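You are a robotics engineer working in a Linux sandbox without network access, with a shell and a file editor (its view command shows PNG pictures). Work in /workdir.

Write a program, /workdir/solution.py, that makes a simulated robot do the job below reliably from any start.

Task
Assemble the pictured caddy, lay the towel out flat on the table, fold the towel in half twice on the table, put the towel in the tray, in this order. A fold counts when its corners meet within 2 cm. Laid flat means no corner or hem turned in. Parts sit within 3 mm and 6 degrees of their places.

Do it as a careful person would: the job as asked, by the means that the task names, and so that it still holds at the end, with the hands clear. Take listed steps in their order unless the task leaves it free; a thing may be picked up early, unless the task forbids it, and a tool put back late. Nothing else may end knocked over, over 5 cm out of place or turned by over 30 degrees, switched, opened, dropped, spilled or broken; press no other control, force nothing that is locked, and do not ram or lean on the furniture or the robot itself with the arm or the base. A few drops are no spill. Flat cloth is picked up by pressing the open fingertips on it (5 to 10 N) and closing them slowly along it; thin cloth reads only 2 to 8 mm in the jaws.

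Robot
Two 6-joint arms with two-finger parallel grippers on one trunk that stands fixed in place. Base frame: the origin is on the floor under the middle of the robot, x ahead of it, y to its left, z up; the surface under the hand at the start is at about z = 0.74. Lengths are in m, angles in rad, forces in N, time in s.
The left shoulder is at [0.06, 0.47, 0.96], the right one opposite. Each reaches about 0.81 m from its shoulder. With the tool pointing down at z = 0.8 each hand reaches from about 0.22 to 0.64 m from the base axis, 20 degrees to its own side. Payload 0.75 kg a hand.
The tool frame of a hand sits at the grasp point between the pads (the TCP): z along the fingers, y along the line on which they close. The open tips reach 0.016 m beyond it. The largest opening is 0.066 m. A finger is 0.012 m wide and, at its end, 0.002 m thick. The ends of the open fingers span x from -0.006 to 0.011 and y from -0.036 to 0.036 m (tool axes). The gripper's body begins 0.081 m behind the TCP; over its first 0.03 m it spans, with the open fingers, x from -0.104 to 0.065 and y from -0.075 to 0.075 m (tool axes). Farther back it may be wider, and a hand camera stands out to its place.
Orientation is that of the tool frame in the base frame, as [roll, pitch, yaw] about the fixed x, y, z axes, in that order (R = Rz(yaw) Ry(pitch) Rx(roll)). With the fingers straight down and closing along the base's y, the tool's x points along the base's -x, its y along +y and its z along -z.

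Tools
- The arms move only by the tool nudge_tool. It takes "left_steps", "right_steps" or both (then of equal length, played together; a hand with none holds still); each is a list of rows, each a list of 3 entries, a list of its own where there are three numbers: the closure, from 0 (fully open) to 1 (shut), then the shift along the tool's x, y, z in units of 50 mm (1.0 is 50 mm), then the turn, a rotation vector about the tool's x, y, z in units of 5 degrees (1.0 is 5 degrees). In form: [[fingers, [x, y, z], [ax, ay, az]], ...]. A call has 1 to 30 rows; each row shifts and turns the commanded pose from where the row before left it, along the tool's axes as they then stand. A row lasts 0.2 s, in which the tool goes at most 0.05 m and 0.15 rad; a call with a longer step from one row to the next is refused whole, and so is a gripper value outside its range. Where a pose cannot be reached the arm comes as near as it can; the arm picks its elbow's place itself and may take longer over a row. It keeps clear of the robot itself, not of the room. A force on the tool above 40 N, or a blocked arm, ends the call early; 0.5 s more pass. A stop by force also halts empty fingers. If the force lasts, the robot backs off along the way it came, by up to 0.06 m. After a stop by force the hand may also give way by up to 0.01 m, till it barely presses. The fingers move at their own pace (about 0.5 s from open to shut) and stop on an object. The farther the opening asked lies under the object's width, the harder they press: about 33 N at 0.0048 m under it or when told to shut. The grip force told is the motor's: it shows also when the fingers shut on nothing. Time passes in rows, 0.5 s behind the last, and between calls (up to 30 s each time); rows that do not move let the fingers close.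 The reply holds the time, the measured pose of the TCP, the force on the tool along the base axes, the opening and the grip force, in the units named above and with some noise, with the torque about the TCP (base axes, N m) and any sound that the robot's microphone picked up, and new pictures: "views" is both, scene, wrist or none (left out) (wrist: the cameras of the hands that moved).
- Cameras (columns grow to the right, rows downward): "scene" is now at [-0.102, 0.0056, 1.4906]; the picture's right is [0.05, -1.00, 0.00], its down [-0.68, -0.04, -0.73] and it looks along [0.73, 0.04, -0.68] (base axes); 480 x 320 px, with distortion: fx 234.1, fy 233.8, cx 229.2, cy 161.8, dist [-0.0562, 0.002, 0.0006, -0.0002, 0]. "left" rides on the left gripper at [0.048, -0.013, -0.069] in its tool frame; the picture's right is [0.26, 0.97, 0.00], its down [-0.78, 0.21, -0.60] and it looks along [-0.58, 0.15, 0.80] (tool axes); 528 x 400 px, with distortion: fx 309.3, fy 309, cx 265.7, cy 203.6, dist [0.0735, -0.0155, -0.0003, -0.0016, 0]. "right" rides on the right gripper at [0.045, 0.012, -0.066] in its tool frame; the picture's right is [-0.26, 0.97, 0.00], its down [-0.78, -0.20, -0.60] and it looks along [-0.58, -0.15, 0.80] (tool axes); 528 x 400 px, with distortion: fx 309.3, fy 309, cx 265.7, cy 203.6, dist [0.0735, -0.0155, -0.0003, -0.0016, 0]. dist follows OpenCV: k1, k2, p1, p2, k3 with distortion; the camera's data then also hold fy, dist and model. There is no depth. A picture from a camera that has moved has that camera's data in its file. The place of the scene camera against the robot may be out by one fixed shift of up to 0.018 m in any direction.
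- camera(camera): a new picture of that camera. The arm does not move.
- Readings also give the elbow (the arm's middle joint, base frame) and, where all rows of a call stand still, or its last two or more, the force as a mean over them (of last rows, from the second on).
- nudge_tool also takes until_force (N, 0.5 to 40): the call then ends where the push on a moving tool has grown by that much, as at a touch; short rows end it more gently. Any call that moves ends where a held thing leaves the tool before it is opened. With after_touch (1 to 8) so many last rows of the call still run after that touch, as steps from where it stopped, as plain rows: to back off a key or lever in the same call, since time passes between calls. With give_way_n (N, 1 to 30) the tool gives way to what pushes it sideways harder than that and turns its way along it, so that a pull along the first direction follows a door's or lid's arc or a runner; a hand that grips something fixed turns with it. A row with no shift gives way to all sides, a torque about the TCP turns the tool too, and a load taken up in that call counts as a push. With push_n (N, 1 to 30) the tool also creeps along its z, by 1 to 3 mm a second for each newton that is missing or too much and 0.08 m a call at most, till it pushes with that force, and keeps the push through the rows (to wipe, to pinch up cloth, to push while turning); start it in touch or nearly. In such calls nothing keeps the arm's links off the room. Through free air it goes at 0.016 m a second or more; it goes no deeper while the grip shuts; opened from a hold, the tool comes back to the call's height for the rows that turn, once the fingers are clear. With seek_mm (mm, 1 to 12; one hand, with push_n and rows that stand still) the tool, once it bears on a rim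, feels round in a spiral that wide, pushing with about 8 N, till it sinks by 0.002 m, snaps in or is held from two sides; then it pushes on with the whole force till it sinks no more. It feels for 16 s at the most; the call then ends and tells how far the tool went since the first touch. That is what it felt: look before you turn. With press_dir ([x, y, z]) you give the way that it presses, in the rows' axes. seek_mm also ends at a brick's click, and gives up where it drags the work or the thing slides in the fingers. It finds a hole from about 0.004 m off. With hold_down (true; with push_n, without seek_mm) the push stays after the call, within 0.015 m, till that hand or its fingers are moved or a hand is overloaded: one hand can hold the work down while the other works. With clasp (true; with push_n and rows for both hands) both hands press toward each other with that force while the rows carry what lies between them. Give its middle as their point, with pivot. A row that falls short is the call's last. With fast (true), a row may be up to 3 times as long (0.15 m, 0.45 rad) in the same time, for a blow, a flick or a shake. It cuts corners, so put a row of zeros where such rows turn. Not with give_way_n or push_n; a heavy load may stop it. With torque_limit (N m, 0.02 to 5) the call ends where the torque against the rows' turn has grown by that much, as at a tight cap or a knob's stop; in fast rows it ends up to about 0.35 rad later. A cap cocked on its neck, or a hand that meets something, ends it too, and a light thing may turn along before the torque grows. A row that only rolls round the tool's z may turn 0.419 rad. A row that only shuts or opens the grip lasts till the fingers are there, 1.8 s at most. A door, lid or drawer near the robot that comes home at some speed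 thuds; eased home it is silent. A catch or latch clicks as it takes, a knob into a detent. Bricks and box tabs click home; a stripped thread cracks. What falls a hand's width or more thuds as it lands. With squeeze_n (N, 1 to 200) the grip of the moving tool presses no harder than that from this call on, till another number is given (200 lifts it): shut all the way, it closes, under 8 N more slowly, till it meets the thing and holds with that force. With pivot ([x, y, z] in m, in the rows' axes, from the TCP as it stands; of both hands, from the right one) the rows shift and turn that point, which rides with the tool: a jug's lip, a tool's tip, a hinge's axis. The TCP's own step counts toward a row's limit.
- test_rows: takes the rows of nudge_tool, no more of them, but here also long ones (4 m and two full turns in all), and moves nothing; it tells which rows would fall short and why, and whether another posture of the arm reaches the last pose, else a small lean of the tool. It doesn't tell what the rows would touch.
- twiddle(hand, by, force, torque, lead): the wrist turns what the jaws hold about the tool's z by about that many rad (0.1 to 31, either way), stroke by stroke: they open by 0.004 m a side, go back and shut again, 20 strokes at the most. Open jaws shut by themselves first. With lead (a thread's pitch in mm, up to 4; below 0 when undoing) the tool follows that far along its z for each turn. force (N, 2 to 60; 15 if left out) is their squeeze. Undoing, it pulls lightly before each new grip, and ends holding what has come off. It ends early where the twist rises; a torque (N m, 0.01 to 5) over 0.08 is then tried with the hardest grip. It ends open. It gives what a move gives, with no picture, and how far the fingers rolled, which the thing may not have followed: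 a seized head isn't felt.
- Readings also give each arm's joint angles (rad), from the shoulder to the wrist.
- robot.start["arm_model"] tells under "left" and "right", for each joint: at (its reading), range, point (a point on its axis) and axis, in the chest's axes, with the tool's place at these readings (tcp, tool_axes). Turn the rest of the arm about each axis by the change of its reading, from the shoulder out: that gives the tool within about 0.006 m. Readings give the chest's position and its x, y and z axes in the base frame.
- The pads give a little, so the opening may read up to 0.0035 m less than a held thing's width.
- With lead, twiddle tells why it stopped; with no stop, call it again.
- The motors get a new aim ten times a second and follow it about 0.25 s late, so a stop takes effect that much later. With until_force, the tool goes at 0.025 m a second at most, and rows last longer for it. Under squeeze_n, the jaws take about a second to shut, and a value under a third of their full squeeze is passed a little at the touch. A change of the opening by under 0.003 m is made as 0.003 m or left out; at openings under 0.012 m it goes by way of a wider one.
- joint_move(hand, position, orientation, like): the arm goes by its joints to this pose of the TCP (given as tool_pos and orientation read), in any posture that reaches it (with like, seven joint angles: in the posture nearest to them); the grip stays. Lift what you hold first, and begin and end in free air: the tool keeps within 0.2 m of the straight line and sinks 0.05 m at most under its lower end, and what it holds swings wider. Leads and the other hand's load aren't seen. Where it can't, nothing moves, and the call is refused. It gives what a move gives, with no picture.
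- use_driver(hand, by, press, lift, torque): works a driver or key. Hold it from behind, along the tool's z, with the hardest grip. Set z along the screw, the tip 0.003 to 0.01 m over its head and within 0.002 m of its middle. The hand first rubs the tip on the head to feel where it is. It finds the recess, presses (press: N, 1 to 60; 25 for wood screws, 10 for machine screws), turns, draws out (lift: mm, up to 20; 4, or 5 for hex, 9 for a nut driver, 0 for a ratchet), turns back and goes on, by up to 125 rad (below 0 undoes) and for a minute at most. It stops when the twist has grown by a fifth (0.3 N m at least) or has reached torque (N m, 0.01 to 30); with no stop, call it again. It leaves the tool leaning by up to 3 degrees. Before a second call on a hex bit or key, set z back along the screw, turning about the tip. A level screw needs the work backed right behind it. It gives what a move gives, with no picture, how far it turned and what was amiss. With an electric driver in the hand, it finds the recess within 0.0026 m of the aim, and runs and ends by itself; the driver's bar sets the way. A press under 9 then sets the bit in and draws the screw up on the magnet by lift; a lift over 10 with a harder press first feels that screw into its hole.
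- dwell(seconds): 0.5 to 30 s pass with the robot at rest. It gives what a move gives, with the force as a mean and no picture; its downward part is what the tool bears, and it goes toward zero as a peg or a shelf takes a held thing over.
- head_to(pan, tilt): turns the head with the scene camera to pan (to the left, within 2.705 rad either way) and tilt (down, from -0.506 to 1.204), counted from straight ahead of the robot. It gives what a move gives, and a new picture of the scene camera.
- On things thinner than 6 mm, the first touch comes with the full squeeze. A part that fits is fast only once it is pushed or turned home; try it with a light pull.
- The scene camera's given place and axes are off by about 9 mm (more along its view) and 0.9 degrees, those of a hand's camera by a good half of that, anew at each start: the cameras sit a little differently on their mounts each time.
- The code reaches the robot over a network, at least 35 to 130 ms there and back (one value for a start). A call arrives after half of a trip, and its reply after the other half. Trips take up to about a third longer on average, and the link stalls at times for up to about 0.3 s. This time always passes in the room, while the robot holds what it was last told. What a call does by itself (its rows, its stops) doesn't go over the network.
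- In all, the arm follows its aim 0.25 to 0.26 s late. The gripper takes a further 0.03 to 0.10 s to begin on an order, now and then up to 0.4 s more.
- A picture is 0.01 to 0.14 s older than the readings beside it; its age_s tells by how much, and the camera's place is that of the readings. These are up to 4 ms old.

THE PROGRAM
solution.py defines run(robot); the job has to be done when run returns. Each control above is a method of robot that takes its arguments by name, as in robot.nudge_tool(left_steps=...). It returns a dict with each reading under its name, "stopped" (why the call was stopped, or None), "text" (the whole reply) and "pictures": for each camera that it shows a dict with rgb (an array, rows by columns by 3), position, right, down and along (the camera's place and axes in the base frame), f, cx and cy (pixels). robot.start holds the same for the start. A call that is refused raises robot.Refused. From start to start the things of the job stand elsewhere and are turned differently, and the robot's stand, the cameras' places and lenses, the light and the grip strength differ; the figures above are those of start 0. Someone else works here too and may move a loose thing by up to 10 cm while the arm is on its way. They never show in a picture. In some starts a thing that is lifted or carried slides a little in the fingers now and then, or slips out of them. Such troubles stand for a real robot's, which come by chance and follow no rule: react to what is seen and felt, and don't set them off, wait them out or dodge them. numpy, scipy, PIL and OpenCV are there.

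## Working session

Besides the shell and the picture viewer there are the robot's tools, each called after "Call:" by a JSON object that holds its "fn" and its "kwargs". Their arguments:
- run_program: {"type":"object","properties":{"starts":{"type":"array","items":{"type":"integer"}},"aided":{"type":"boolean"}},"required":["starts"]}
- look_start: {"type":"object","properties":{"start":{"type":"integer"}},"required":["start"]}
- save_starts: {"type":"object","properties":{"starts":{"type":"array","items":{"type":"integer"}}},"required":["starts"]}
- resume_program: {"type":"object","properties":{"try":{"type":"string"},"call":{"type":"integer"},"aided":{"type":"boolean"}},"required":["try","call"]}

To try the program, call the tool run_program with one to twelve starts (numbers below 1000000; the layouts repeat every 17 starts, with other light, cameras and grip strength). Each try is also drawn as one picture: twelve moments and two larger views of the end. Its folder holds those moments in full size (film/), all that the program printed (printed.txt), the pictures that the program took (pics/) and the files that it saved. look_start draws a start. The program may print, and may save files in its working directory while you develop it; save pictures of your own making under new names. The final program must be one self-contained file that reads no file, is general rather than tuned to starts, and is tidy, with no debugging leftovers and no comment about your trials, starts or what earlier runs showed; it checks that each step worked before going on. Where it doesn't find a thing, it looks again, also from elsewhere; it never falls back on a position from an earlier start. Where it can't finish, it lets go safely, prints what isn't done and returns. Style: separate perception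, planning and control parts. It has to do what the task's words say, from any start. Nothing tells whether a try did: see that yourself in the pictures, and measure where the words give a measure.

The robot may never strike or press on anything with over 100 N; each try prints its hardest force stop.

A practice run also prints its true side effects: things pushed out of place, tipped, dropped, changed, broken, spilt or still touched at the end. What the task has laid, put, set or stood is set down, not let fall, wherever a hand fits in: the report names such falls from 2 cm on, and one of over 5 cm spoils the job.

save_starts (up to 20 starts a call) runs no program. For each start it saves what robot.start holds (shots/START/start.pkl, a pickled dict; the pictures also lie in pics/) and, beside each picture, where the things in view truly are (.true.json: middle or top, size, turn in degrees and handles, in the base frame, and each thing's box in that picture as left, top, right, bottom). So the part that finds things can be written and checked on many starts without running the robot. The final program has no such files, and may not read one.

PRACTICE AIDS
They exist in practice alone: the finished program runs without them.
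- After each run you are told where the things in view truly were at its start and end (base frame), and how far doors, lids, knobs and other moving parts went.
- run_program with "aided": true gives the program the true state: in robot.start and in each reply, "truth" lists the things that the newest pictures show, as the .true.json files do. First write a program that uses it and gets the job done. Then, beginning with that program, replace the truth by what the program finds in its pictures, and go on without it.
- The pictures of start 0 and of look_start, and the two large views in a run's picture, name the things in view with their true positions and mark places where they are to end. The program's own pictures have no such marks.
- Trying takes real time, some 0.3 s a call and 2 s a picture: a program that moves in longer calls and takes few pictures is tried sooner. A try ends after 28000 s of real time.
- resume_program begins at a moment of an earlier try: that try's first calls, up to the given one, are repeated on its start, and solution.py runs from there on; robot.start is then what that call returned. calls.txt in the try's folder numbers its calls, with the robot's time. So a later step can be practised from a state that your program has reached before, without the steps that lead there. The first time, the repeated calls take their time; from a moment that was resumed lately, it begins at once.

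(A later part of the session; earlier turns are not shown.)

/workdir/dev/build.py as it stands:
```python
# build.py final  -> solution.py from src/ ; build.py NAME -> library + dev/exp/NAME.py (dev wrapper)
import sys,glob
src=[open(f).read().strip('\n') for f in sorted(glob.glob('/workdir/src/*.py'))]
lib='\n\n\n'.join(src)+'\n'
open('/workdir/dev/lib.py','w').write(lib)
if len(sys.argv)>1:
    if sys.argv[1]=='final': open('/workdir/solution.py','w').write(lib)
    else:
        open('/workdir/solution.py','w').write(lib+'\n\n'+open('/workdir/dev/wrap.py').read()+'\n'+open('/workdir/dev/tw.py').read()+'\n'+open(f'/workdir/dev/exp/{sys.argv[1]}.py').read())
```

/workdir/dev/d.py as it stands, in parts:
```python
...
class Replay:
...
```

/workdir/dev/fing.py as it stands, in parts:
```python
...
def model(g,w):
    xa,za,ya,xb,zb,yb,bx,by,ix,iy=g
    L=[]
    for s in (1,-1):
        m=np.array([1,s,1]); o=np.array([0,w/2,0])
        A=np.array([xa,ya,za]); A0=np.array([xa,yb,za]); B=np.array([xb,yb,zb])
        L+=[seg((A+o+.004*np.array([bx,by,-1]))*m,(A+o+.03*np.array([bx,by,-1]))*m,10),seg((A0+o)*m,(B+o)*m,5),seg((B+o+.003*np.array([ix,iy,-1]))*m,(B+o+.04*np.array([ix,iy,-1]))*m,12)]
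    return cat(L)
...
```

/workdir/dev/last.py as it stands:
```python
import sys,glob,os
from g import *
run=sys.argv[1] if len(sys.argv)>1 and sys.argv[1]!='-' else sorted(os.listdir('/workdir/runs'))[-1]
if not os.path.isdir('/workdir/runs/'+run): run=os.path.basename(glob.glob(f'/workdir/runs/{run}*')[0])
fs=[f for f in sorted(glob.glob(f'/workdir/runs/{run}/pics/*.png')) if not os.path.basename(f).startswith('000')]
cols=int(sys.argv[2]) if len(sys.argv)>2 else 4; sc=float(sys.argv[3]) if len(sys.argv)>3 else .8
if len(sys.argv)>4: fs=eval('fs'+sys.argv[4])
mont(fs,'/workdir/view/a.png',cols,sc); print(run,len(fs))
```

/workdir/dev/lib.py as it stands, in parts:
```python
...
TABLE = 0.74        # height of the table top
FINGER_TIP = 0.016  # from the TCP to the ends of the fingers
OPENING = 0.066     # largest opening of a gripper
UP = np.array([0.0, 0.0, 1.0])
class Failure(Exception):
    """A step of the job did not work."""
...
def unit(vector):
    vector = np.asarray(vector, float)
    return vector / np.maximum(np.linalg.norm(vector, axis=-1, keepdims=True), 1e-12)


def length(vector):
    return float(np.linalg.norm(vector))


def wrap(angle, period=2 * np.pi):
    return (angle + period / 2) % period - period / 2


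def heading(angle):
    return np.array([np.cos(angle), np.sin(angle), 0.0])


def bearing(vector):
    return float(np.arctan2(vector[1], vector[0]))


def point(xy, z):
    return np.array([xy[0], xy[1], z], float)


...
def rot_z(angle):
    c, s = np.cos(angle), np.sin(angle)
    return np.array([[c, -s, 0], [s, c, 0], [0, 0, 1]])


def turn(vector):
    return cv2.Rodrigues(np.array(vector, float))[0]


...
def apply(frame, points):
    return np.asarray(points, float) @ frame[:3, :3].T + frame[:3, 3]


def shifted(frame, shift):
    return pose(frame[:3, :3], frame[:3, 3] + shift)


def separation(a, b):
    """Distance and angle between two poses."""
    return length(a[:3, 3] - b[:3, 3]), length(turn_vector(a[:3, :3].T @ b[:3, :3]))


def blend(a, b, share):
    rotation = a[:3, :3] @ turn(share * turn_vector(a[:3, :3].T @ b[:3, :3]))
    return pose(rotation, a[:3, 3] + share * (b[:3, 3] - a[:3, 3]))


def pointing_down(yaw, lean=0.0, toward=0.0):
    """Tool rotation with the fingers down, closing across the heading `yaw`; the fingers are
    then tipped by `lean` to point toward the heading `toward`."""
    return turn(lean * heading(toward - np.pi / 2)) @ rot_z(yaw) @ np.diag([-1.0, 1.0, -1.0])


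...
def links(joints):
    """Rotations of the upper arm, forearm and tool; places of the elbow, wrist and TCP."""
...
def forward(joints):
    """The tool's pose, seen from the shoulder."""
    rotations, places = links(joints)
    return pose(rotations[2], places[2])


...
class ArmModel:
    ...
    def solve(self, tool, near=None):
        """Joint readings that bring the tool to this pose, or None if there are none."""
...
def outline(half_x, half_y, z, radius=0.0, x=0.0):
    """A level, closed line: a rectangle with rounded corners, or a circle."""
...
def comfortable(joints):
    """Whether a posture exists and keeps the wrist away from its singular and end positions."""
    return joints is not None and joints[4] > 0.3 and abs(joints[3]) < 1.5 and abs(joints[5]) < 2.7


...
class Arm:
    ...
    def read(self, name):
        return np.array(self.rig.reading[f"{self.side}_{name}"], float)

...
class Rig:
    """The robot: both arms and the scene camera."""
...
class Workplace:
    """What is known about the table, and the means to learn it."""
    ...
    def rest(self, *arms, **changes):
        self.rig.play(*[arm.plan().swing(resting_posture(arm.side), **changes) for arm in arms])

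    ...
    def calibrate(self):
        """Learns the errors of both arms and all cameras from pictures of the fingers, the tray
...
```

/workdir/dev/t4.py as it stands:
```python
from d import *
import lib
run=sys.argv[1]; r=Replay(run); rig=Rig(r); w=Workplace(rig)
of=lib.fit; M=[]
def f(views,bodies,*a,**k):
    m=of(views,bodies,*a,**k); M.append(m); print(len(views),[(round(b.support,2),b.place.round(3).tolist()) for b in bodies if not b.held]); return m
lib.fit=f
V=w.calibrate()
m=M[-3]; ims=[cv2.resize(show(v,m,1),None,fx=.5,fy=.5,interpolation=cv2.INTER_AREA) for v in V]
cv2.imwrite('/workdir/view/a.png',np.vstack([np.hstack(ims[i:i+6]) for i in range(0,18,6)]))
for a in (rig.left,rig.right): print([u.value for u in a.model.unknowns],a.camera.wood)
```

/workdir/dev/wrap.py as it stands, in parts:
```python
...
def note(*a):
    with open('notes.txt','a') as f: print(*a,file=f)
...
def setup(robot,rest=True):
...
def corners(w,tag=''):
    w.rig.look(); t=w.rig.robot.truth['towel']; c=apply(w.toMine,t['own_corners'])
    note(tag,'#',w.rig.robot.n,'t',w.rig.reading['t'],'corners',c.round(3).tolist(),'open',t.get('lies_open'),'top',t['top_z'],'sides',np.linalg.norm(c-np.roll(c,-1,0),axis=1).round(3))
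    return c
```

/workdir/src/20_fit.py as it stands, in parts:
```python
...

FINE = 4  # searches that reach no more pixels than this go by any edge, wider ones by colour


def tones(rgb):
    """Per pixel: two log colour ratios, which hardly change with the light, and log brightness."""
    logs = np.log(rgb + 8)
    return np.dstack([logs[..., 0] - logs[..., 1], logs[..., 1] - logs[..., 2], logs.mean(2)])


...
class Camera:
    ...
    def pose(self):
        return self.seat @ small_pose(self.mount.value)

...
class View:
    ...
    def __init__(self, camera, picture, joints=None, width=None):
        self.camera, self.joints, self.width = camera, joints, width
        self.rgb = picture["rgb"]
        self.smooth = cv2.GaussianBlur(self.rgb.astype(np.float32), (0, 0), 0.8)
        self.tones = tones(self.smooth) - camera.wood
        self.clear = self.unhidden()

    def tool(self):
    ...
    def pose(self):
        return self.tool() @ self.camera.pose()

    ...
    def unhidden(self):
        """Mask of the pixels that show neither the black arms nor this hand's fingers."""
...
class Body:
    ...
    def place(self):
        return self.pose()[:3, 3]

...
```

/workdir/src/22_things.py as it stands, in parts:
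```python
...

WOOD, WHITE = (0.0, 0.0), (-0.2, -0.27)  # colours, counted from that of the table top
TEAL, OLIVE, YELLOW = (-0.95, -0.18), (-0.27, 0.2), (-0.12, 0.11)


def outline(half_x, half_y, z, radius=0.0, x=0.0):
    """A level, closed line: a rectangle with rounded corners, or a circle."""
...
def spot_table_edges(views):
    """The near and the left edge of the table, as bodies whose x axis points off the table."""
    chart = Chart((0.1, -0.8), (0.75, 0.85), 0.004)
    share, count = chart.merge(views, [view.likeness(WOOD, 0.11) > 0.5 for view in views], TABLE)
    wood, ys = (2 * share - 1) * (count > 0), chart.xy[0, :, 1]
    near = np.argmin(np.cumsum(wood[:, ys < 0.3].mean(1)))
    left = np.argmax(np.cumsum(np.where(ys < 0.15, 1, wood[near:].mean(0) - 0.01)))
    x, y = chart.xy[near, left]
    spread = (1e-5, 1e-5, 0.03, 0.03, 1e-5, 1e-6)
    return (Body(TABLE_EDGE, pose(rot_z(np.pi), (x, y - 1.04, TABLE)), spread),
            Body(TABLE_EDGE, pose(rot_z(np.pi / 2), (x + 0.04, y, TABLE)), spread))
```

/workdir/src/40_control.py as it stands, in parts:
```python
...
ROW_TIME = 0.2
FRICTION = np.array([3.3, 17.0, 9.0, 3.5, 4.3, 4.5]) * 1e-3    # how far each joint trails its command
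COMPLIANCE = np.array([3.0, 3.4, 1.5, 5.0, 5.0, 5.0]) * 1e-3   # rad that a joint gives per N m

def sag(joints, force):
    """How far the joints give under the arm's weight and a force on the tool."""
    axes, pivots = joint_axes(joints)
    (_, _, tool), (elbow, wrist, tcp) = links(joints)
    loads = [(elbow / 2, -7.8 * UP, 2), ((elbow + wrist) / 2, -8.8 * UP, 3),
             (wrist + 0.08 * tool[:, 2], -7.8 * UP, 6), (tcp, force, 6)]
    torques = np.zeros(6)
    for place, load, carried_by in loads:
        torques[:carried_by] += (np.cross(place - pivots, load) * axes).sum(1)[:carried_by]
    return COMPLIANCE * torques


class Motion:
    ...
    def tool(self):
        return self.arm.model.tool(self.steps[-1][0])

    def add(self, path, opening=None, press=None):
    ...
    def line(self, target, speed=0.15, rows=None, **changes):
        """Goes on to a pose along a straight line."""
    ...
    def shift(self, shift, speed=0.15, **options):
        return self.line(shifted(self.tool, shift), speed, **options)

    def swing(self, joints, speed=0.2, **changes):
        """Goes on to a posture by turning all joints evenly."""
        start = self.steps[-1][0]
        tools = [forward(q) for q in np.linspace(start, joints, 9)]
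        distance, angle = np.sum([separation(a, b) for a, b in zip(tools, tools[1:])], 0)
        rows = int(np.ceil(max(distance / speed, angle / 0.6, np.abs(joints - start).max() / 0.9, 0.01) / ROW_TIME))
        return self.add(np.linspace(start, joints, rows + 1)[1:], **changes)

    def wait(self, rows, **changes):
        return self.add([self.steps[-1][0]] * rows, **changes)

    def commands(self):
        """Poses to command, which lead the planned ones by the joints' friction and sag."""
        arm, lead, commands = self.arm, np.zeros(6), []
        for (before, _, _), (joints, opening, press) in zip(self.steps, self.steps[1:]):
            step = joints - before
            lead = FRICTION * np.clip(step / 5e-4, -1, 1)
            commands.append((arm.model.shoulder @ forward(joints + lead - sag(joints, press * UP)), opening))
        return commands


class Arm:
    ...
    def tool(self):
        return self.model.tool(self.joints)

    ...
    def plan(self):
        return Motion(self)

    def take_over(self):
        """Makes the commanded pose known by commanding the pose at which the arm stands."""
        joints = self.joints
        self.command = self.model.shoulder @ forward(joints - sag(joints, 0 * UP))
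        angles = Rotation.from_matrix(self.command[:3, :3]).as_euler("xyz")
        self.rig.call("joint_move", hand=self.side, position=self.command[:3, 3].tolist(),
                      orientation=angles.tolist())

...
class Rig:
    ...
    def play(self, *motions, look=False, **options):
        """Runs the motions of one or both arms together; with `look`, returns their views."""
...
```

View /workdir/view/a.png

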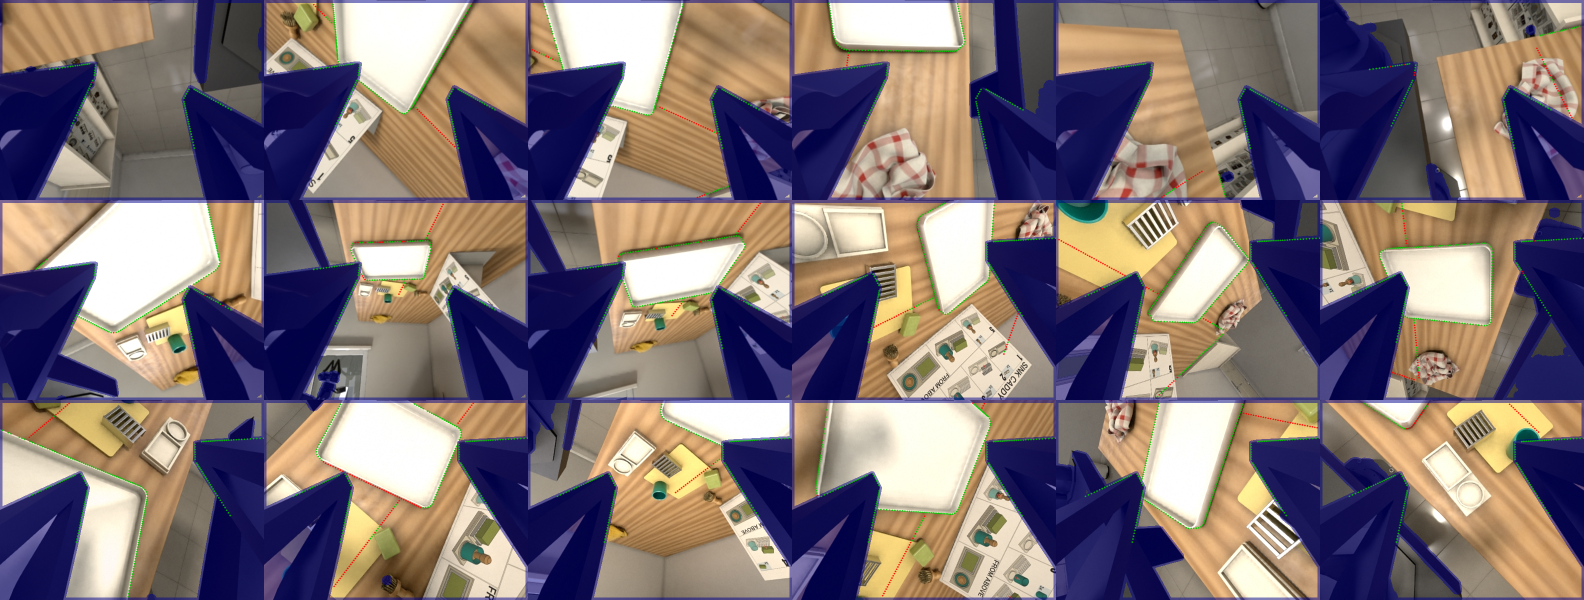

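```bash
cd /workdir && python - <<'E'
import re
p='src/22_things.py'; s=open(p).read()
s=s.replace('''    wood, ys = (2 * share - 1) * (count > 0), chart.xy[0, :, 1]
    near = np.argmin(np.cumsum(wood[:, ys < 0.3].mean(1)))
    left = np.argmax(np.cumsum(np.where(ys < 0.15, 1, wood[near:].mean(0) - 0.01)))
''','''    wood, seen = share > 0.5, count > 0
    near = np.argmin(np.cumsum(wood.sum(1) / np.maximum(seen.sum(1), 20) - 0.2))
    left = np.argmax(np.cumsum(wood[near:].sum(0) / np.maximum(seen[near:].sum(0), 20) - 0.2))
''')
s=s.replace('''WOOD, WHITE = (0.0, 0.0), (-0.2, -0.27)  # colours, counted from that of the table top
TEAL, OLIVE, YELLOW = (-0.95, -0.18), (-0.27, 0.2), (-0.12, 0.11)


''','')
open(p,'w').write(s)
p='src/20_fit.py'; s=open(p).read()
s=s.replace('''wider ones by colour
''','''wider ones by colour
WOOD, WHITE = (0.0, 0.0), (-0.2, -0.27)  # colours, counted from that of the table top
TEAL, OLIVE, YELLOW = (-0.95, -0.18), (-0.27, 0.2), (-0.12, 0.11)
''')
s=s.replace('''        self.clear = self.unhidden()
''','''        if camera.wood.any():
            self.tones[(self.smooth[..., 0] > 248) & (self.smooth[..., 2] > 200), :2] = WHITE  # overexposed
        self.clear = self.unhidden()
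''')
open(p,'w').write(s)
E
cd dev; python build.py; for s in 5 9; do python t4.py 011_start$s | sed -n '5,7p'; done; python t4.py 011_start12 2>&1 | tail -1;  rm cache/5.pkl cache/9.pkl; python - <<'E'
from d import *
for s in (5,9,1,2,4,6,7,10,11):
    r=Replay(f'011_start{s}'); rig=Rig(r); w=Workplace(rig); w.calibrate(); B=(w.tray,w.near_edge,w.left_edge); print(s,[round(b.support,2) for b in B],w.near_edge.place[0],w.left_edge.place[1])
    R=rot_z(w.near_edge.yaw-np.pi); toMine=pose(R,w.tray.place-R@point((r.truth.get('tray') or {}).get('centre') or r.truth['towel tray']['top'],TABLE))
    U=rig.left.model.unknowns+rig.right.model.unknowns+[rig.camera.mount]
    pickle.dump(([u.value for u in U],[b.pose() for b in B],toMine),open(f'cache/{s}.pkl','wb'))
E
```

```text
18 [(0.93, [0.546, -0.253, 0.74]), (0.98, [0.302, -0.604, 0.74]), (0.92, [0.336, 0.437, 0.74])]
1 [(0.86, [0.546, -0.253, 0.74]), (0.72, [0.336, 0.437, 0.74])]
1 [(0.7, [0.546, -0.253, 0.74]), (0.74, [0.336, 0.437, 0.74]), (0.93, [0.302, -0.604, 0.74])]
18 [(0.93, [0.455, -0.138, 0.74]), (0.97, [0.247, -0.504, 0.74]), (0.88, [0.288, 0.534, 0.74])]
1 [(0.91, [0.455, -0.138, 0.74]), (0.59, [0.288, 0.534, 0.74])]
1 [(0.73, [0.455, -0.138, 0.74]), (0.72, [0.288, 0.534, 0.74]), (0.93, [0.247, -0.504, 0.74])]
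IndexError: list index out of range
5 [0.93, 0.98, 0.92] 0.3022877260903765 0.4373939303905735
9 [0.93, 0.97, 0.88] 0.24724684977329917 0.5344348165379865Traceback (most recent call last):
  File "<stdin>", line 3, in <module>
  File "/workdir/dev/lib.py", line 968, in calibrate
    views += self.survey(rig.right, [middle, middle + [-0.08, -0.25, 0], middle + [-0.05, -0.12, 0]],
             ~~~~~~~~~~~^^^^^^^^^^^^^^^^^^^^^^^^^^^^^^^^^^^^^^^^^^^^^^^^^^^^^^^^^^^^^^^^^^^^^^^^^^^^^
                         (0.25, middle[1] - 0.45, 0.99), (0.6, middle[1] + 0.05, 1.2), 9)
                         ^^^^^^^^^^^^^^^^^^^^^^^^^^^^^^^^^^^^^^^^^^^^^^^^^^^^^^^^^^^^^^^^
  File "/workdir/dev/lib.py", line 949, in survey
    views = [self.rig.play(arm.plan().swing(q), look=True)[0] for q in shortest_tour(arm.joints, postures)]
             ~~~~~~~~~~~~~^^^^^^^^^^^^^^^^^^^^^^^^^^^^^^^^
  File "/workdir/dev/lib.py", line 925, in play
    reply = self.call("nudge_tool", **steps, **options)
  File "/workdir/dev/lib.py", line 892, in call
    reply = getattr(self.robot, tool)(**arguments)
  File "/workdir/dev/d.py", line 52, in f
    while n=='nudge_tool' and 'views' in k and not s.L[s.i][2].get('pictures'): s.i+=1
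                                                   ~~~^^^^^
IndexError: list index out of range
```

```bash
cd /workdir && python - <<'E'
p='src/40_control.py'; s=open(p).read()
s=s.replace("np.array([3.0, 3.4, 1.5, 5.0, 5.0, 5.0]) * 1e-3 ","np.array([2.1, 2.4, 1.1, 3.5, 3.5, 3.5]) * 1e-3 ")
s=s.replace("-7.8 * UP","-11.0 * UP").replace("-8.8 * UP","-12.4 * UP")
s=s.replace('''        arm, lead, commands = self.arm, np.zeros(6), []
        for (before, _, _), (joints, opening, press) in zip(self.steps, self.steps[1:]):
            step = joints - before
            lead = FRICTION * np.clip(step / 5e-4, -1, 1)
            commands.append((arm.model.shoulder @ forward(joints + lead - sag(joints, press * UP)), opening))
        return commands
''','''        commands = []
        for (before, _, _), (joints, opening, press) in zip(self.steps, self.steps[1:]):
            loaded = sag(joints, press * UP)
            effort = joints - before + sag(joints, 0 * UP) - loaded
            lead = FRICTION * np.clip(effort / 5e-4, -1, 1)
            commands.append((self.arm.model.shoulder @ forward(joints + lead - loaded), opening))
        return commands
''')
s=s.replace('''orientation=angles.tolist())''','''orientation=angles.tolist(), like=self.read("joint angles").tolist())''')
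open(p,'w').write(s)
E
cat > dev/tw.py <<'E'
TIPS=np.array([[-0.003,0,FINGER_TIP],[0.009,0,FINGER_TIP]])
BODY=np.array([[x,y,z] for x in (-.104,.065) for y in (-.075,.075) for z in (-.081,-.111)])
def tip_pose(xy,R,z=TABLE):
    t=TIPS@R.T; return pose(R,point(np.array(xy[:2])-t.mean(0)[:2],z-t[:,2].min()))
def tip(arm): return apply(arm.tool,TIPS).mean(0)
def backed(T,d=.12,x=.02): return T@pose(position=(x,0,-d))
def pinch_pose(arm,xy,axis,z=TABLE,slack=(0,),like=None):
    best=None
    for da in slack:
      for lean in np.arange(0,.8,.05):
        for yaw in (axis+da+np.pi/2,axis+da-np.pi/2):
            if like is not None and abs(wrap(yaw-like))>np.pi/2: continue
            for tw in (yaw,yaw+np.pi):
                T=tip_pose(xy,pointing_down(yaw,lean,tw),z); q=arm.model.solve(T); q2=arm.model.solve(shifted(T,.04*UP))
                if comfortable(q) and comfortable(q2) and apply(T,BODY)[:,2].min()>TABLE+.033:
                    c=lean+.15*abs(q[5])+12*max(0,length(links(q)[1][1])-.57)+2*abs(da)
                    if best is None or c<best[0]: best=(c,T)
    if best is None: raise Failure(f'no pinch pose {xy} {axis}')
    return best[1]
def yaw_of(T): return bearing(T[:3,1])-np.pi/2
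def goto(arm,T,m=None,speed=.25,**k):
    q=arm.model.solve(T)
    if q is None: raise Failure(f'unreachable {T[:3,3]}')
    return (m or arm.plan()).swing(q,speed,**k)
def pinch(jobs,op=.03,press=6,n=5,lift=.03,tag='',look=True):
    rig=jobs[0][0].rig
    if look: rig.play(*[goto(a,backed(T),opening=OPENING) for a,T in jobs],look=True)
    ms=[a.plan().line(shifted(T,.02*UP),.15,opening=op).line(T,.04).wait(1,press=press).wait(1) for a,T in jobs]
    rig.play(*ms)
    for a,T in jobs: note('  down',((a.tool[:3,3]-T[:3,3])*1000).round(1),a.read('ft_force'))
    rig.play(*[a.plan().wait(n,opening=0).wait(1) for a,T in jobs])
    for a,T in jobs: note('  shut',((a.tool[:3,3]-T[:3,3])*1000).round(1),a.read('ft_force'),a.width)
    rig.play(*[a.plan().wait(1,press=0).shift(lift*UP,.1) for a,T in jobs],look=True)
    for a,T in jobs: note(tag,a.side,'width',a.width,'tip',tip(a)); a.yaw=yaw_of(T)
    return all(a.width>.0006 for a,T in jobs)
def lean_needed(arm,p,R,near=None,stretch=.585):
    ax=heading(bearing(np.array(p)-arm.model.shoulder[:3,3])-np.pi/2); best=None
    for lean in np.arange(0,1.9,.02):
        R2=turn(lean*ax)@R; q=arm.model.solve(pose(R2,np.array(p)-R2@TIPS.mean(0)),near)
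        if q is not None and q[4]>.2:
            best=(R2,q)
            if length(links(q)[1][1])<stretch: break
    if best is None: raise Failure(f'no carry pose {arm.side} {p}')
    return best
def carry(arm,pts,yaw=None,speed=.2,rows=None,m=None,end=None):
    m=m or arm.plan(); yaw=arm.yaw if yaw is None else yaw; arm.yaw=yaw
    for i,p in enumerate(pts):
        p=np.array(p); T0=m.tool; p0=apply(T0,TIPS).mean(0)
        R1=end[:3,:3] if end is not None and i==len(pts)-1 else lean_needed(arm,p,pointing_down(yaw))[0]
        n=rows[i] if rows else max(1,int(np.ceil(max(length(p-p0)/speed,separation(T0,pose(R1))[1]/.6)/ROW_TIME)))
        path=[m.steps[-1][0]]
        for s in np.linspace(0,1,n+1)[1:]:
            path.append(lean_needed(arm,p0+s*(p-p0),blend(T0,pose(R1),s)[:3,:3],path[-1],.6)[1])
        m.add(path[1:])
    return m
def carry2(L,R,pl,pr,yaws=(None,None),speed=.2,ends=(None,None),wait=0,**k):
    a=[tip(L)]+list(pl); b=[tip(R)]+list(pr)
    rows=[max(1,int(np.ceil(max(length(np.array(a[i+1])-a[i]),length(np.array(b[i+1])-b[i]))/speed/ROW_TIME))) for i in range(len(pl))]
    return L.rig.play(carry(L,pl,yaws[0],rows=rows,end=ends[0]).wait(wait),carry(R,pr,yaws[1],rows=rows,end=ends[1]).wait(wait),**k)
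def free_right(w):
    return apply(w.tray.pose(),outline(.155,.12,0))[:,1].max()+.015
def release(arms,op=.04,up=.06):
    rig=arms[0].rig; rig.play(*[a.plan().wait(2,opening=op).wait(1).wait(1,press=0) for a in arms]); rig.play(*[carry(a,[tip(a)+up*UP]) for a in arms])
def pinch_corner(w,arm,k,frm,tag,variants):
    for op,inset,rel in variants:
        c=corners(w,'before'); d=unit(point(np.array(frm)[:2]-c[k,:2],0))
        T=pinch_pose(arm,c[k]+d*inset,bearing(d)+rel,slack=(0,.2,-.2,.4,-.4,.6,-.6))
        if pinch([(arm,T)],op,tag=f'{tag} {op} {inset} {rel:.1f}'):
            c=corners(w,'lifted'); note('  flap',(c[k]-tip(arm))*1000); return T
    raise Failure('no pinch')
E
cat > dev/exp/t2.py <<'E'
V1=(.03,.012,0); V2=(.03,.025,0); V3=(.035,.022,np.pi/2); V4=(.045,.02,0)
@guarded
def run(robot):
    rig,w=setup(robot); L,R=rig.left,rig.right; y0=free_right(w); xn=w.near_edge.place[0]
    s=int(os.getcwd().split('start')[-1])
    c=corners(w,'start'); mid=apply(w.toMine,robot.truth['towel']['centre'])
    k=max(range(4),key=lambda i:length((c[i]-mid)[:2])-10*(c[i,2]-.741)); note('corner',k)
    pinch_corner(w,L,k,mid,'A',[[V1,V3,V4][s%3],V4,V2])
    p=np.array([xn+.07,y0+.06,TABLE]); u=heading(1.0); o=(k+2)%4
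    rig.play(carry(L,[tip(L)+[0,0,.15],p+[0,0,.56]],bearing(u)-np.pi/2,.25).wait(3)); c=corners(w,'hung')
    rig.play(carry(L,[p+.5*UP,p+.1*u+.44*UP,p+.26*u+.30*UP],speed=.15)); c=corners(w,'trail')
    pinch_corner(w,R,o,tip(L),'C',[V3,(.045,.03,np.pi/2),V4])
    ym=y0+.22; D=.515/2
    carry2(L,R,[[xn+.1,ym+.2,1.1],[xn+.05,ym+D,1.04]],[[xn+.08,ym-D,1.0],[xn+.05,ym-D,1.04]],wait=3); c=corners(w,'stretched'); note(L.read('ft_force'),R.read('ft_force'),L.width,R.width)
    way=[(.05,1.0),(.14,.95),(.3,.83)]
    carry2(L,R,[[xn+x,ym+D,z] for x,z in way],[[xn+x,ym-D,z] for x,z in way],speed=.15); c=corners(w,'laid'); note(L.width,R.width)
    b=k^1
    rig.play(carry(L,[point(tip(L)+[.02,-.02,0],.755)])); release([L]); c=corners(w,'released')
    pinch_corner(w,L,b,c[b]+unit(c[k]-c[b])+unit(c[o]-c[b]),'B',[V1,V4,V2])
    D=.425/2; ym=y0+.245
    carry2(L,R,[tip(L)+[.03,.03,.15],[xn+.1,ym+D,1.11],[xn+.05,ym+D,1.11]],[tip(R)+[-.05,0,.08],[xn+.1,ym-D,1.11],[xn+.05,ym-D,1.11]],wait=3); c=corners(w,'curtain'); note(L.width,R.width)
    way=[(.05,1.06),(.13,1.0),(.27,.87),(.29,.77)]
    carry2(L,R,[[xn+x,ym+D,z] for x,z in way],[[xn+x,ym-D,z] for x,z in way],speed=.15); c=corners(w,'hem'); note(L.width,R.width)
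    release([L,R]); w.rest(L,R); c=corners(w,'rough')
E
cd dev && python build.py t2
```

```text
(no output)
```

Call:
{"fn": "run_program", "kwargs": {"starts": [0,1,2,3,4,8], "aided": true}}

```text
start 0: the program ran to its end; ended at 52 s after 19 calls; force stops 0; side effects: tea towel is still touched; picture: runs/012_start0/film.png
truly, at the start (base frame, m): sink caddy middle [0.32, -0.445, 0.751], turned -92.0 degrees; soap grid middle [0.445, -0.431, 0.758], turned -84.0 degrees; brush cup middle [0.457, -0.567, 0.773], turned 96.0 degrees; olive soap middle [0.575, -0.41, 0.76], turned -93.0 degrees; pot brush middle [0.642, -0.639, 0.756], turned 52.0 degrees; towel middle [0.507, 0.237, 0.761], its own corners [[0.552, 0.225, 0.741], [0.433, 0.115, 0.752], [0.53, 0.194, 0.797], [0.53, 0.418, 0.741]], 25% lying open; table top [0.645, -0.41, 0.74], turned 90.0 degrees; towel tray top [0.474, -0.194, 0.744], turned -96.0 degrees; tray middle [0.474, -0.194, 0.754], turned -96.0 degrees; yellow soap board middle [0.496, -0.469, 0.744], turned -84.0 degrees
truly, at the end (base frame, m): sink caddy middle [0.32, -0.445, 0.751], turned -92.0 degrees; olive soap middle [0.575, -0.41, 0.76], turned -93.0 degrees; pot brush middle [0.642, -0.639, 0.756], turned 52.0 degrees; towel middle [0.41, 0.139, 0.827], its own corners [[0.405, 0.107, 0.741], [0.268, -0.033, 0.752], [0.344, 0.262, 0.799], [0.47, 0.251, 1.024]], 25% lying open; table top [0.645, -0.41, 0.74], turned 90.0 degrees; tray middle [0.474, -0.194, 0.754], turned -96.0 degrees
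EXC ^^^^^^^^^^^^^^^^^^^^^^^^^^^^^^^^^^^^^^^^^^^^^^^^^^^^^^
  File "solution.py", line 930, in play
    raise Failure(f"a move was stopped: {reply['stopped']}")
<run_path>.Failure: a move was stopped: stopped in row 5 (right hand): the held thing left the tool; the commanded pose is now the measured one

start 1: the program ran to its end; ended at 23 s after 9 calls; force stops 0; side effects: none; picture: runs/012_start1/film.png
truly, at the start (base frame, m): sink caddy middle [0.382, -0.482, 0.751], turned 73.0 degrees; soap grid middle [0.548, -0.432, 0.758], turned -6.0 degrees; brush cup middle [0.506, -0.5, 0.773], turned -93.0 degrees; olive soap middle [0.642, -0.377, 0.76], turned 99.0 degrees; pot brush middle [0.578, -0.516, 0.79], turned 177.0 degrees; towel middle [0.515, 0.301, 0.762], its own corners [[0.542, 0.238, 0.745], [0.424, 0.237, 0.741], [0.56, 0.283, 0.781], [0.676, 0.394, 0.741]], 25% lying open; table top [0.695, -0.36, 0.74], turned 90.0 degrees; towel tray top [0.542, -0.145, 0.744], turned -77.0 degrees; tray middle [0.542, -0.145, 0.754], turned -77.0 degrees; yellow soap board middle [0.556, -0.445, 0.744], turned -93.0 degrees
truly, at the end (base frame, m): sink caddy middle [0.382, -0.482, 0.751], turned 73.0 degrees; soap grid middle [0.548, -0.432, 0.758], turned -6.0 degrees; brush cup middle [0.506, -0.5, 0.773], turned -93.0 degrees; olive soap middle [0.642, -0.377, 0.76], turned 99.0 degrees; pot brush middle [0.578, -0.516, 0.79], turned 177.0 degrees; towel middle [0.515, 0.301, 0.761], its own corners [[0.542, 0.238, 0.745], [0.424, 0.237, 0.741], [0.561, 0.283, 0.781], [0.684, 0.399, 0.741]], 26% lying open; table top [0.695, -0.36, 0.74], turned 90.0 degrees; towel tray top [0.542, -0.145, 0.744], turned -77.0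 degrees
EXC ^^^^^^^^^^^^^^^^^^^^^^^^^^^^^^^^^^^^^^^^^^^^^^^^^^^^^^^
  File "solution.py", line 930, in play
    raise Failure(f"a move was stopped: {reply['stopped']}")
<run_path>.Failure: a move was stopped: stopped in row 4 (left hand): the held thing left the tool; the commanded pose is now the measured one

start 2: the program ran to its end; ended at 24 s after 9 calls; force stops 0; side effects: none; picture: runs/012_start2/film.png
truly, at the start (base frame, m): sink caddy middle [0.326, -0.555, 0.751], turned 109.0 degrees; soap grid middle [0.405, -0.396, 0.754], turned 16.0 degrees; brush cup middle [0.578, -0.541, 0.773], turned -121.0 degrees; olive soap middle [0.581, -0.392, 0.76], turned -74.0 degrees; pot brush middle [0.642, -0.472, 0.776], turned -90.0 degrees; towel middle [0.513, 0.254, 0.763], its own corners [[0.561, 0.186, 0.749], [0.472, 0.136, 0.742], [0.566, 0.244, 0.769], [0.57, 0.442, 0.741]], 24% lying open; table top [0.645, -0.41, 0.74], turned 90.0 degrees; towel tray top [0.425, -0.187, 0.744], turned -89.0 degrees; tray middle [0.425, -0.187, 0.754], turned -89.0 degrees; yellow soap board middle [0.505, -0.465, 0.744], turned -90.0 degrees
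truly, at the end (base frame, m): sink caddy middle [0.326, -0.555, 0.751], turned 109.0 degrees; soap grid middle [0.405, -0.396, 0.754], turned 16.0 degrees; brush cup middle [0.578, -0.541, 0.773], turned -121.0 degrees; olive soap middle [0.581, -0.392, 0.76], turned -74.0 degrees; pot brush middle [0.642, -0.472, 0.776], turned -90.0 degrees; towel middle [0.513, 0.259, 0.762], its own corners [[0.563, 0.186, 0.751], [0.472, 0.136, 0.742], [0.567, 0.256, 0.765], [0.571, 0.456, 0.741]], 25% lying open; table top [0.645, -0.41, 0.74], turned 90.0 degrees; towel tray top [0.425, -0.187, 0.744], turned -89.0 degrees
EXC ^^^^^^^^^^^^^^^^^^^^^^^^^^^^^^^^^^^^^^^^^^^^^^^^^^^^^^^
  File "solution.py", line 930, in play
    raise Failure(f"a move was stopped: {reply['stopped']}")
<run_path>.Failure: a move was stopped: stopped in row 5 (left hand): the held thing left the tool; the commanded pose is now the measured one

start 3: the program ran to its end; ended at 29 s after 15 calls; force stops 0; side effects: tea towel is still touched; picture: runs/012_start3/film.png
truly, at the start (base frame, m): sink caddy middle [0.319, -0.424, 0.751], turned -62.0 degrees; soap grid middle [0.44, -0.306, 0.758], turned 89.0 degrees; brush cup middle [0.454, -0.474, 0.77], turned -71.0 degrees; olive soap middle [0.566, -0.333, 0.76], turned -179.0 degrees; pot brush middle [0.552, -0.405, 0.79], turned 113.0 degrees; towel middle [0.513, 0.357, 0.765], its own corners [[0.578, 0.318, 0.742], [0.455, 0.25, 0.769], [0.497, 0.309, 0.809], [0.583, 0.545, 0.741]], 24% lying open; table top [0.645, -0.31, 0.74], turned 90.0 degrees; towel tray top [0.469, -0.088, 0.744], turned -106.0 degrees; tray middle [0.469, -0.088, 0.754], turned -106.0 degrees; yellow soap board middle [0.505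, -0.365, 0.744], turned -90.0 degrees
truly, at the end (base frame, m): sink caddy middle [0.319, -0.424, 0.751], turned -62.0 degrees; soap grid middle [0.44, -0.306, 0.758], turned 89.0 degrees; brush cup middle [0.454, -0.474, 0.77], turned -71.0 degrees; olive soap middle [0.566, -0.333, 0.76], turned -179.0 degrees; pot brush middle [0.552, -0.405, 0.79], turned 113.0 degrees; towel middle [0.395, 0.285, 0.822], its own corners [[0.391, 0.241, 0.741], [0.337, 0.191, 0.741], [0.414, 0.318, 0.777], [0.46, 0.364, 1.04]], 24% lying open; table top [0.645, -0.31, 0.74], turned 90.0 degrees; towel tray top [0.469, -0.088, 0.744], turned -106.0 degrees
EXC bearing(d)+rel,slack=(0,.2,-.2,.4,-.4,.6,-.6))
  File "solution.py", line 1041, in pinch_pose
    if best is None: raise Failure(f'no pinch pose {xy} {axis}')
                     ^^^^^^^^^^^^^^^^^^^^^^^^^^^^^^^^^^^^^^^^^^^
<run_path>.Failure: no pinch pose [0.3498 0.2128 0.741 ] 2.5230166256583444

start 4: the program ran to its end; ended at 93 s after 40 calls; force stops 0; side effects: tea towel is still touched; picture: runs/012_start4/film.png
truly, at the start (base frame, m): sink caddy middle [0.333, -0.363, 0.751], turned 102.0 degrees; soap grid middle [0.458, -0.322, 0.758], turned -90.0 degrees; brush cup middle [0.45, -0.456, 0.773], turned -23.0 degrees; olive soap middle [0.586, -0.308, 0.76], turned -123.0 degrees; pot brush middle [0.528, -0.546, 0.756], turned -11.0 degrees; towel middle [0.501, 0.383, 0.759], its own corners [[0.552, 0.311, 0.741], [0.409, 0.309, 0.741], [0.432, 0.451, 0.741], [0.635, 0.516, 0.741]], 30% lying open; table top [0.645, -0.31, 0.74], turned 90.0 degrees; towel tray top [0.431, -0.082, 0.744], turned -83.0 degrees; tray middle [0.431, -0.082, 0.754], turned -83.0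 degrees
truly, at the end (base frame, m): sink caddy middle [0.333, -0.363, 0.751], turned 102.0 degrees; soap grid middle [0.458, -0.322, 0.758], turned -90.0 degrees; brush cup middle [0.45, -0.456, 0.773], turned -23.0 degrees; olive soap middle [0.586, -0.308, 0.76], turned -123.0 degrees; towel middle [0.485, 0.231, 0.758], its own corners [[0.581, 0.045, 0.741], [0.399, 0.016, 0.753], [0.322, 0.451, 0.741], [0.483, 0.459, 0.758]], 58% lying open; towel tray top [0.431, -0.082, 0.744], turned -83.0 degrees; tray middle [0.431, -0.082, 0.754], turned -83.0 degrees; caddy leaflet middle [0.753, -0.188, 0.873], turned -85.0 degrees; yellow soap board middle [0.505, -0.365, 0.744], turned -90.0 degrees
EXC ^^^^^^^^^^^^^^^^^^^^^^^^^^^^^^^^^^^^^^^^^^^^^^^^^^^^^^^
  File "solution.py", line 930, in play
    raise Failure(f"a move was stopped: {reply['stopped']}")
<run_path>.Failure: a move was stopped: stopped in row 6 (left hand): the held thing left the tool; the commanded pose is now the measured one

start 8: the program ran to its end; ended at 29 s after 15 calls; force stops 0; side effects: tea towel is still touched; picture: runs/012_start8/film.png
truly, at the start (base frame, m): sink caddy middle [0.325, -0.493, 0.751], turned -61.0 degrees; soap grid middle [0.505, -0.4, 0.758], turned -91.0 degrees; brush cup middle [0.461, -0.481, 0.773], turned -91.0 degrees; olive soap middle [0.598, -0.413, 0.76], turned -176.0 degrees; pot brush middle [0.555, -0.483, 0.79], turned -91.0 degrees; towel middle [0.501, 0.326, 0.759], its own corners [[0.527, 0.235, 0.741], [0.399, 0.288, 0.774], [0.463, 0.361, 0.747], [0.683, 0.432, 0.741]], 28% lying open; table top [0.645, -0.36, 0.74], turned 90.0 degrees; towel tray top [0.476, -0.14, 0.744], turned -80.0 degrees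; tray middle [0.476, -0.14, 0.754], turned -80.0 degrees; yellow soap board middle [0.509, -0.424, 0.744], turned -91.0 degrees
truly, at the end (base frame, m): sink caddy middle [0.325, -0.493, 0.751], turned -61.0 degrees; soap grid middle [0.505, -0.4, 0.758], turned -91.0 degrees; brush cup middle [0.461, -0.481, 0.773], turned -91.0 degrees; olive soap middle [0.598, -0.413, 0.76], turned -176.0 degrees; pot brush middle [0.555, -0.483, 0.79], turned -91.0 degrees; towel middle [0.414, 0.233, 0.814], its own corners [[0.309, 0.145, 0.741], [0.365, 0.158, 0.741], [0.453, 0.32, 0.75], [0.454, 0.299, 1.037]], 24% lying open; table top [0.645, -0.36, 0.74], turned 90.0 degrees; towel tray top [0.476, -0.14, 0.744], turned -80.0 degrees
EXC bearing(d)+rel,slack=(0,.2,-.2,.4,-.4,.6,-.6))
  File "solution.py", line 1041, in pinch_pose
    if best is None: raise Failure(f'no pinch pose {xy} {axis}')
                     ^^^^^^^^^^^^^^^^^^^^^^^^^^^^^^^^^^^^^^^^^^^
<run_path>.Failure: no pinch pose [0.3815 0.1787 0.741 ] 2.5712778209776506
```

```bash
cd /workdir; cat > dev/n.sh <<'E'
#!/bin/bash
# n.sh RUN [grep pattern]: compact notes
for d in /workdir/runs/$1*; do echo "== $(basename $d)"; grep -v -E '^(Traceback|  File|    |$)' $d/notes.txt | grep -E "${2:-.}" | sed -e 's/0\././g; s/, /,/g; s/corners//; s/  */ /g' | cut -c1-${3:-170}; done
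E
chmod +x dev/n.sh; dev/n.sh 012 '^(  |A|B|C|wall)'; dev/n.sh 012_start4 '^[a-z]' 
```

```text
== 012_start0
 down [-3.1 .6 -.2] [ .5 -.6 5. ]
 shut [-3.8 1.7 -.5] [3.6 .3 8. ] .0024
A .03 .012 .0 left width .0022 tip [.5206 .4048 .7701]
 flap [ 17.154 8.6557 -24.1441]
 down [-.6 -2. .7] [-3.7 -7.8 8.7]
 shut [-.4 -2.1 .9] [2.4 3.3 7.4] .0062
wall 157 cpu 1
== 012_start1
 down [-2. -1. -.3] [ 9.7 -1.6 6. ]
 shut [-2.9 1.3 -.2] [ 8.6 -.5 6.8] .0086
wall 52 cpu 1
== 012_start2
 down [-3. .3 -2.6] [-1.7 .3 3.4]
 shut [-4.4 -1. -3.6] [ 4.6 -1.3 7.6] .0009
wall 61 cpu 1
== 012_start3
 down [-2. -.3 -.7] [-1.4 -.6 4.8]
 shut [-2.5 -.8 -1. ] [8.3 1.1 8.4] .0018
A .03 .012 .0 left width .0018 tip [.5741 .5384 .7681]
 flap [-.517 1.1579 1.8919]
wall 89 cpu 1
== 012_start4
 down [-3. -1.3 .3] [ 1.5 -.7 8. ]
 shut [-3.6 . -.1] [8.8 .5 6.6] .0083
A .035 .022 1.6 left width .0016 tip [.6137 .5 .768 ]
 flap [17.4353 14.0359 18.0309]
 down [ .4 -.1 1.8] [-2.1 -4.7 8.1]
 shut [ 1.2 -.5 1.5] [2.4 2. 6. ] .0058
C .035 .022 1.6 right width .0022 tip [.3294 .1857 .771 ]
 flap [ -5.6446 -21.3383 -21.0169]
 down [-2.1 -. -.5] [ .4 -.6 12.1]
 shut [-2.6 -.1 -.5] [ 4.2 -1.2 13.8] .0
B .03 .012 .0 left width .0 tip [.3491 .4405 .7698]
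 down [-3.4 .7 -.3] [-3.6 -.7 8.2]
 shut [-3.8 .4 -.4] [ 1.1 -1.2 1. ] .0022
wall 353 cpu 1
== 012_start8
 down [.8 1. 2. ] [-11.2 -1. 7.2]
 shut [-.1 .9 1.9] [-6.7 -.4 8.3] .002
A .045 .02 .0 left width .002 tip [.6717 .4266 .7732]
 flap [-2.9563 -1.6317 -1.1999]
wall 88 cpu 1
== 012_start4
start # 4 t 6.0 [[.551,.31,.741],[.408,.308,.741],[.431,.45,.741],[.634,.515,.741]] open .3 top .794 sides [.143 .144 .213 .221]
corner 3
before # 5 t 6.0 [[.551,.31,.741],[.408,.308,.741],[.431,.45,.741],[.634,.515,.741]] open .3 top .794 sides [.143 .144 .213 .221]
lifted # 10 t 23.1 [[.551,.31,.741],[.408,.308,.741],[.431,.45,.741],[.631,.514,.786]] open .3 top .794 sides [.143 .144 .215 .224]
hung # 13 t 31.0 [[.334,.117,.876],[.331,.19,.766],[.29,.124,1.012],[.322,.132,1.333]] open .15 top 1.333 sides [.132 .258 .323 .457]
trail # 15 t 35.5 [[.375,.254,.741],[.315,.17,.746],[.462,.304,.741],[.472,.335,1.059]] open .27 top 1.059 sides [.103 .199 .32 .342]
before # 16 t 35.5 [[.375,.254,.741],[.315,.17,.746],[.462,.304,.741],[.472,.335,1.059]] open .27 top 1.059 sides [.103 .199 .32 .342]
lifted # 22 t 56.8 [[.376,.249,.741],[.324,.164,.75],[.462,.305,.741],[.472,.335,1.06]] open .26 top 1.06 sides [.1 .197 .321 .344]
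stretched # 24 t 6.9 [[.335,.104,1.003],[.284,-.005,.859],[.309,.41,.769],[.314,.518,1.061]] open .15 top 1.061 sides [.188 .425 .311 .419]
laid # 26 t 65.0 [[.566,.107,.787],[.393,.015,.762],[.318,.455,.741],[.562,.516,.854]] open .6 top .855 sides [.198 .447 .276 .414]
released # 30 t 7.8 [[.58,.044,.741],[.399,.016,.745],[.341,.447,.741],[.509,.463,.758]] open .61 top .849 sides [.183 .435 .17 .425]
before # 31 t 7.8 [[.58,.044,.741],[.399,.016,.745],[.341,.447,.741],[.509,.463,.758]] open .61 top .849 sides [.183 .435 .17 .425]
before # 36 t 83.1 [[.58,.044,.741],[.4,.016,.745],[.334,.45,.741],[.495,.46,.758]] open .61 top .847 sides [.182 .439 .162 .425]
wall 353 cpu 1
```

```bash
cd /workdir/dev; python last.py 012_start4 5 0.62
```

```text
012_start4 20
```

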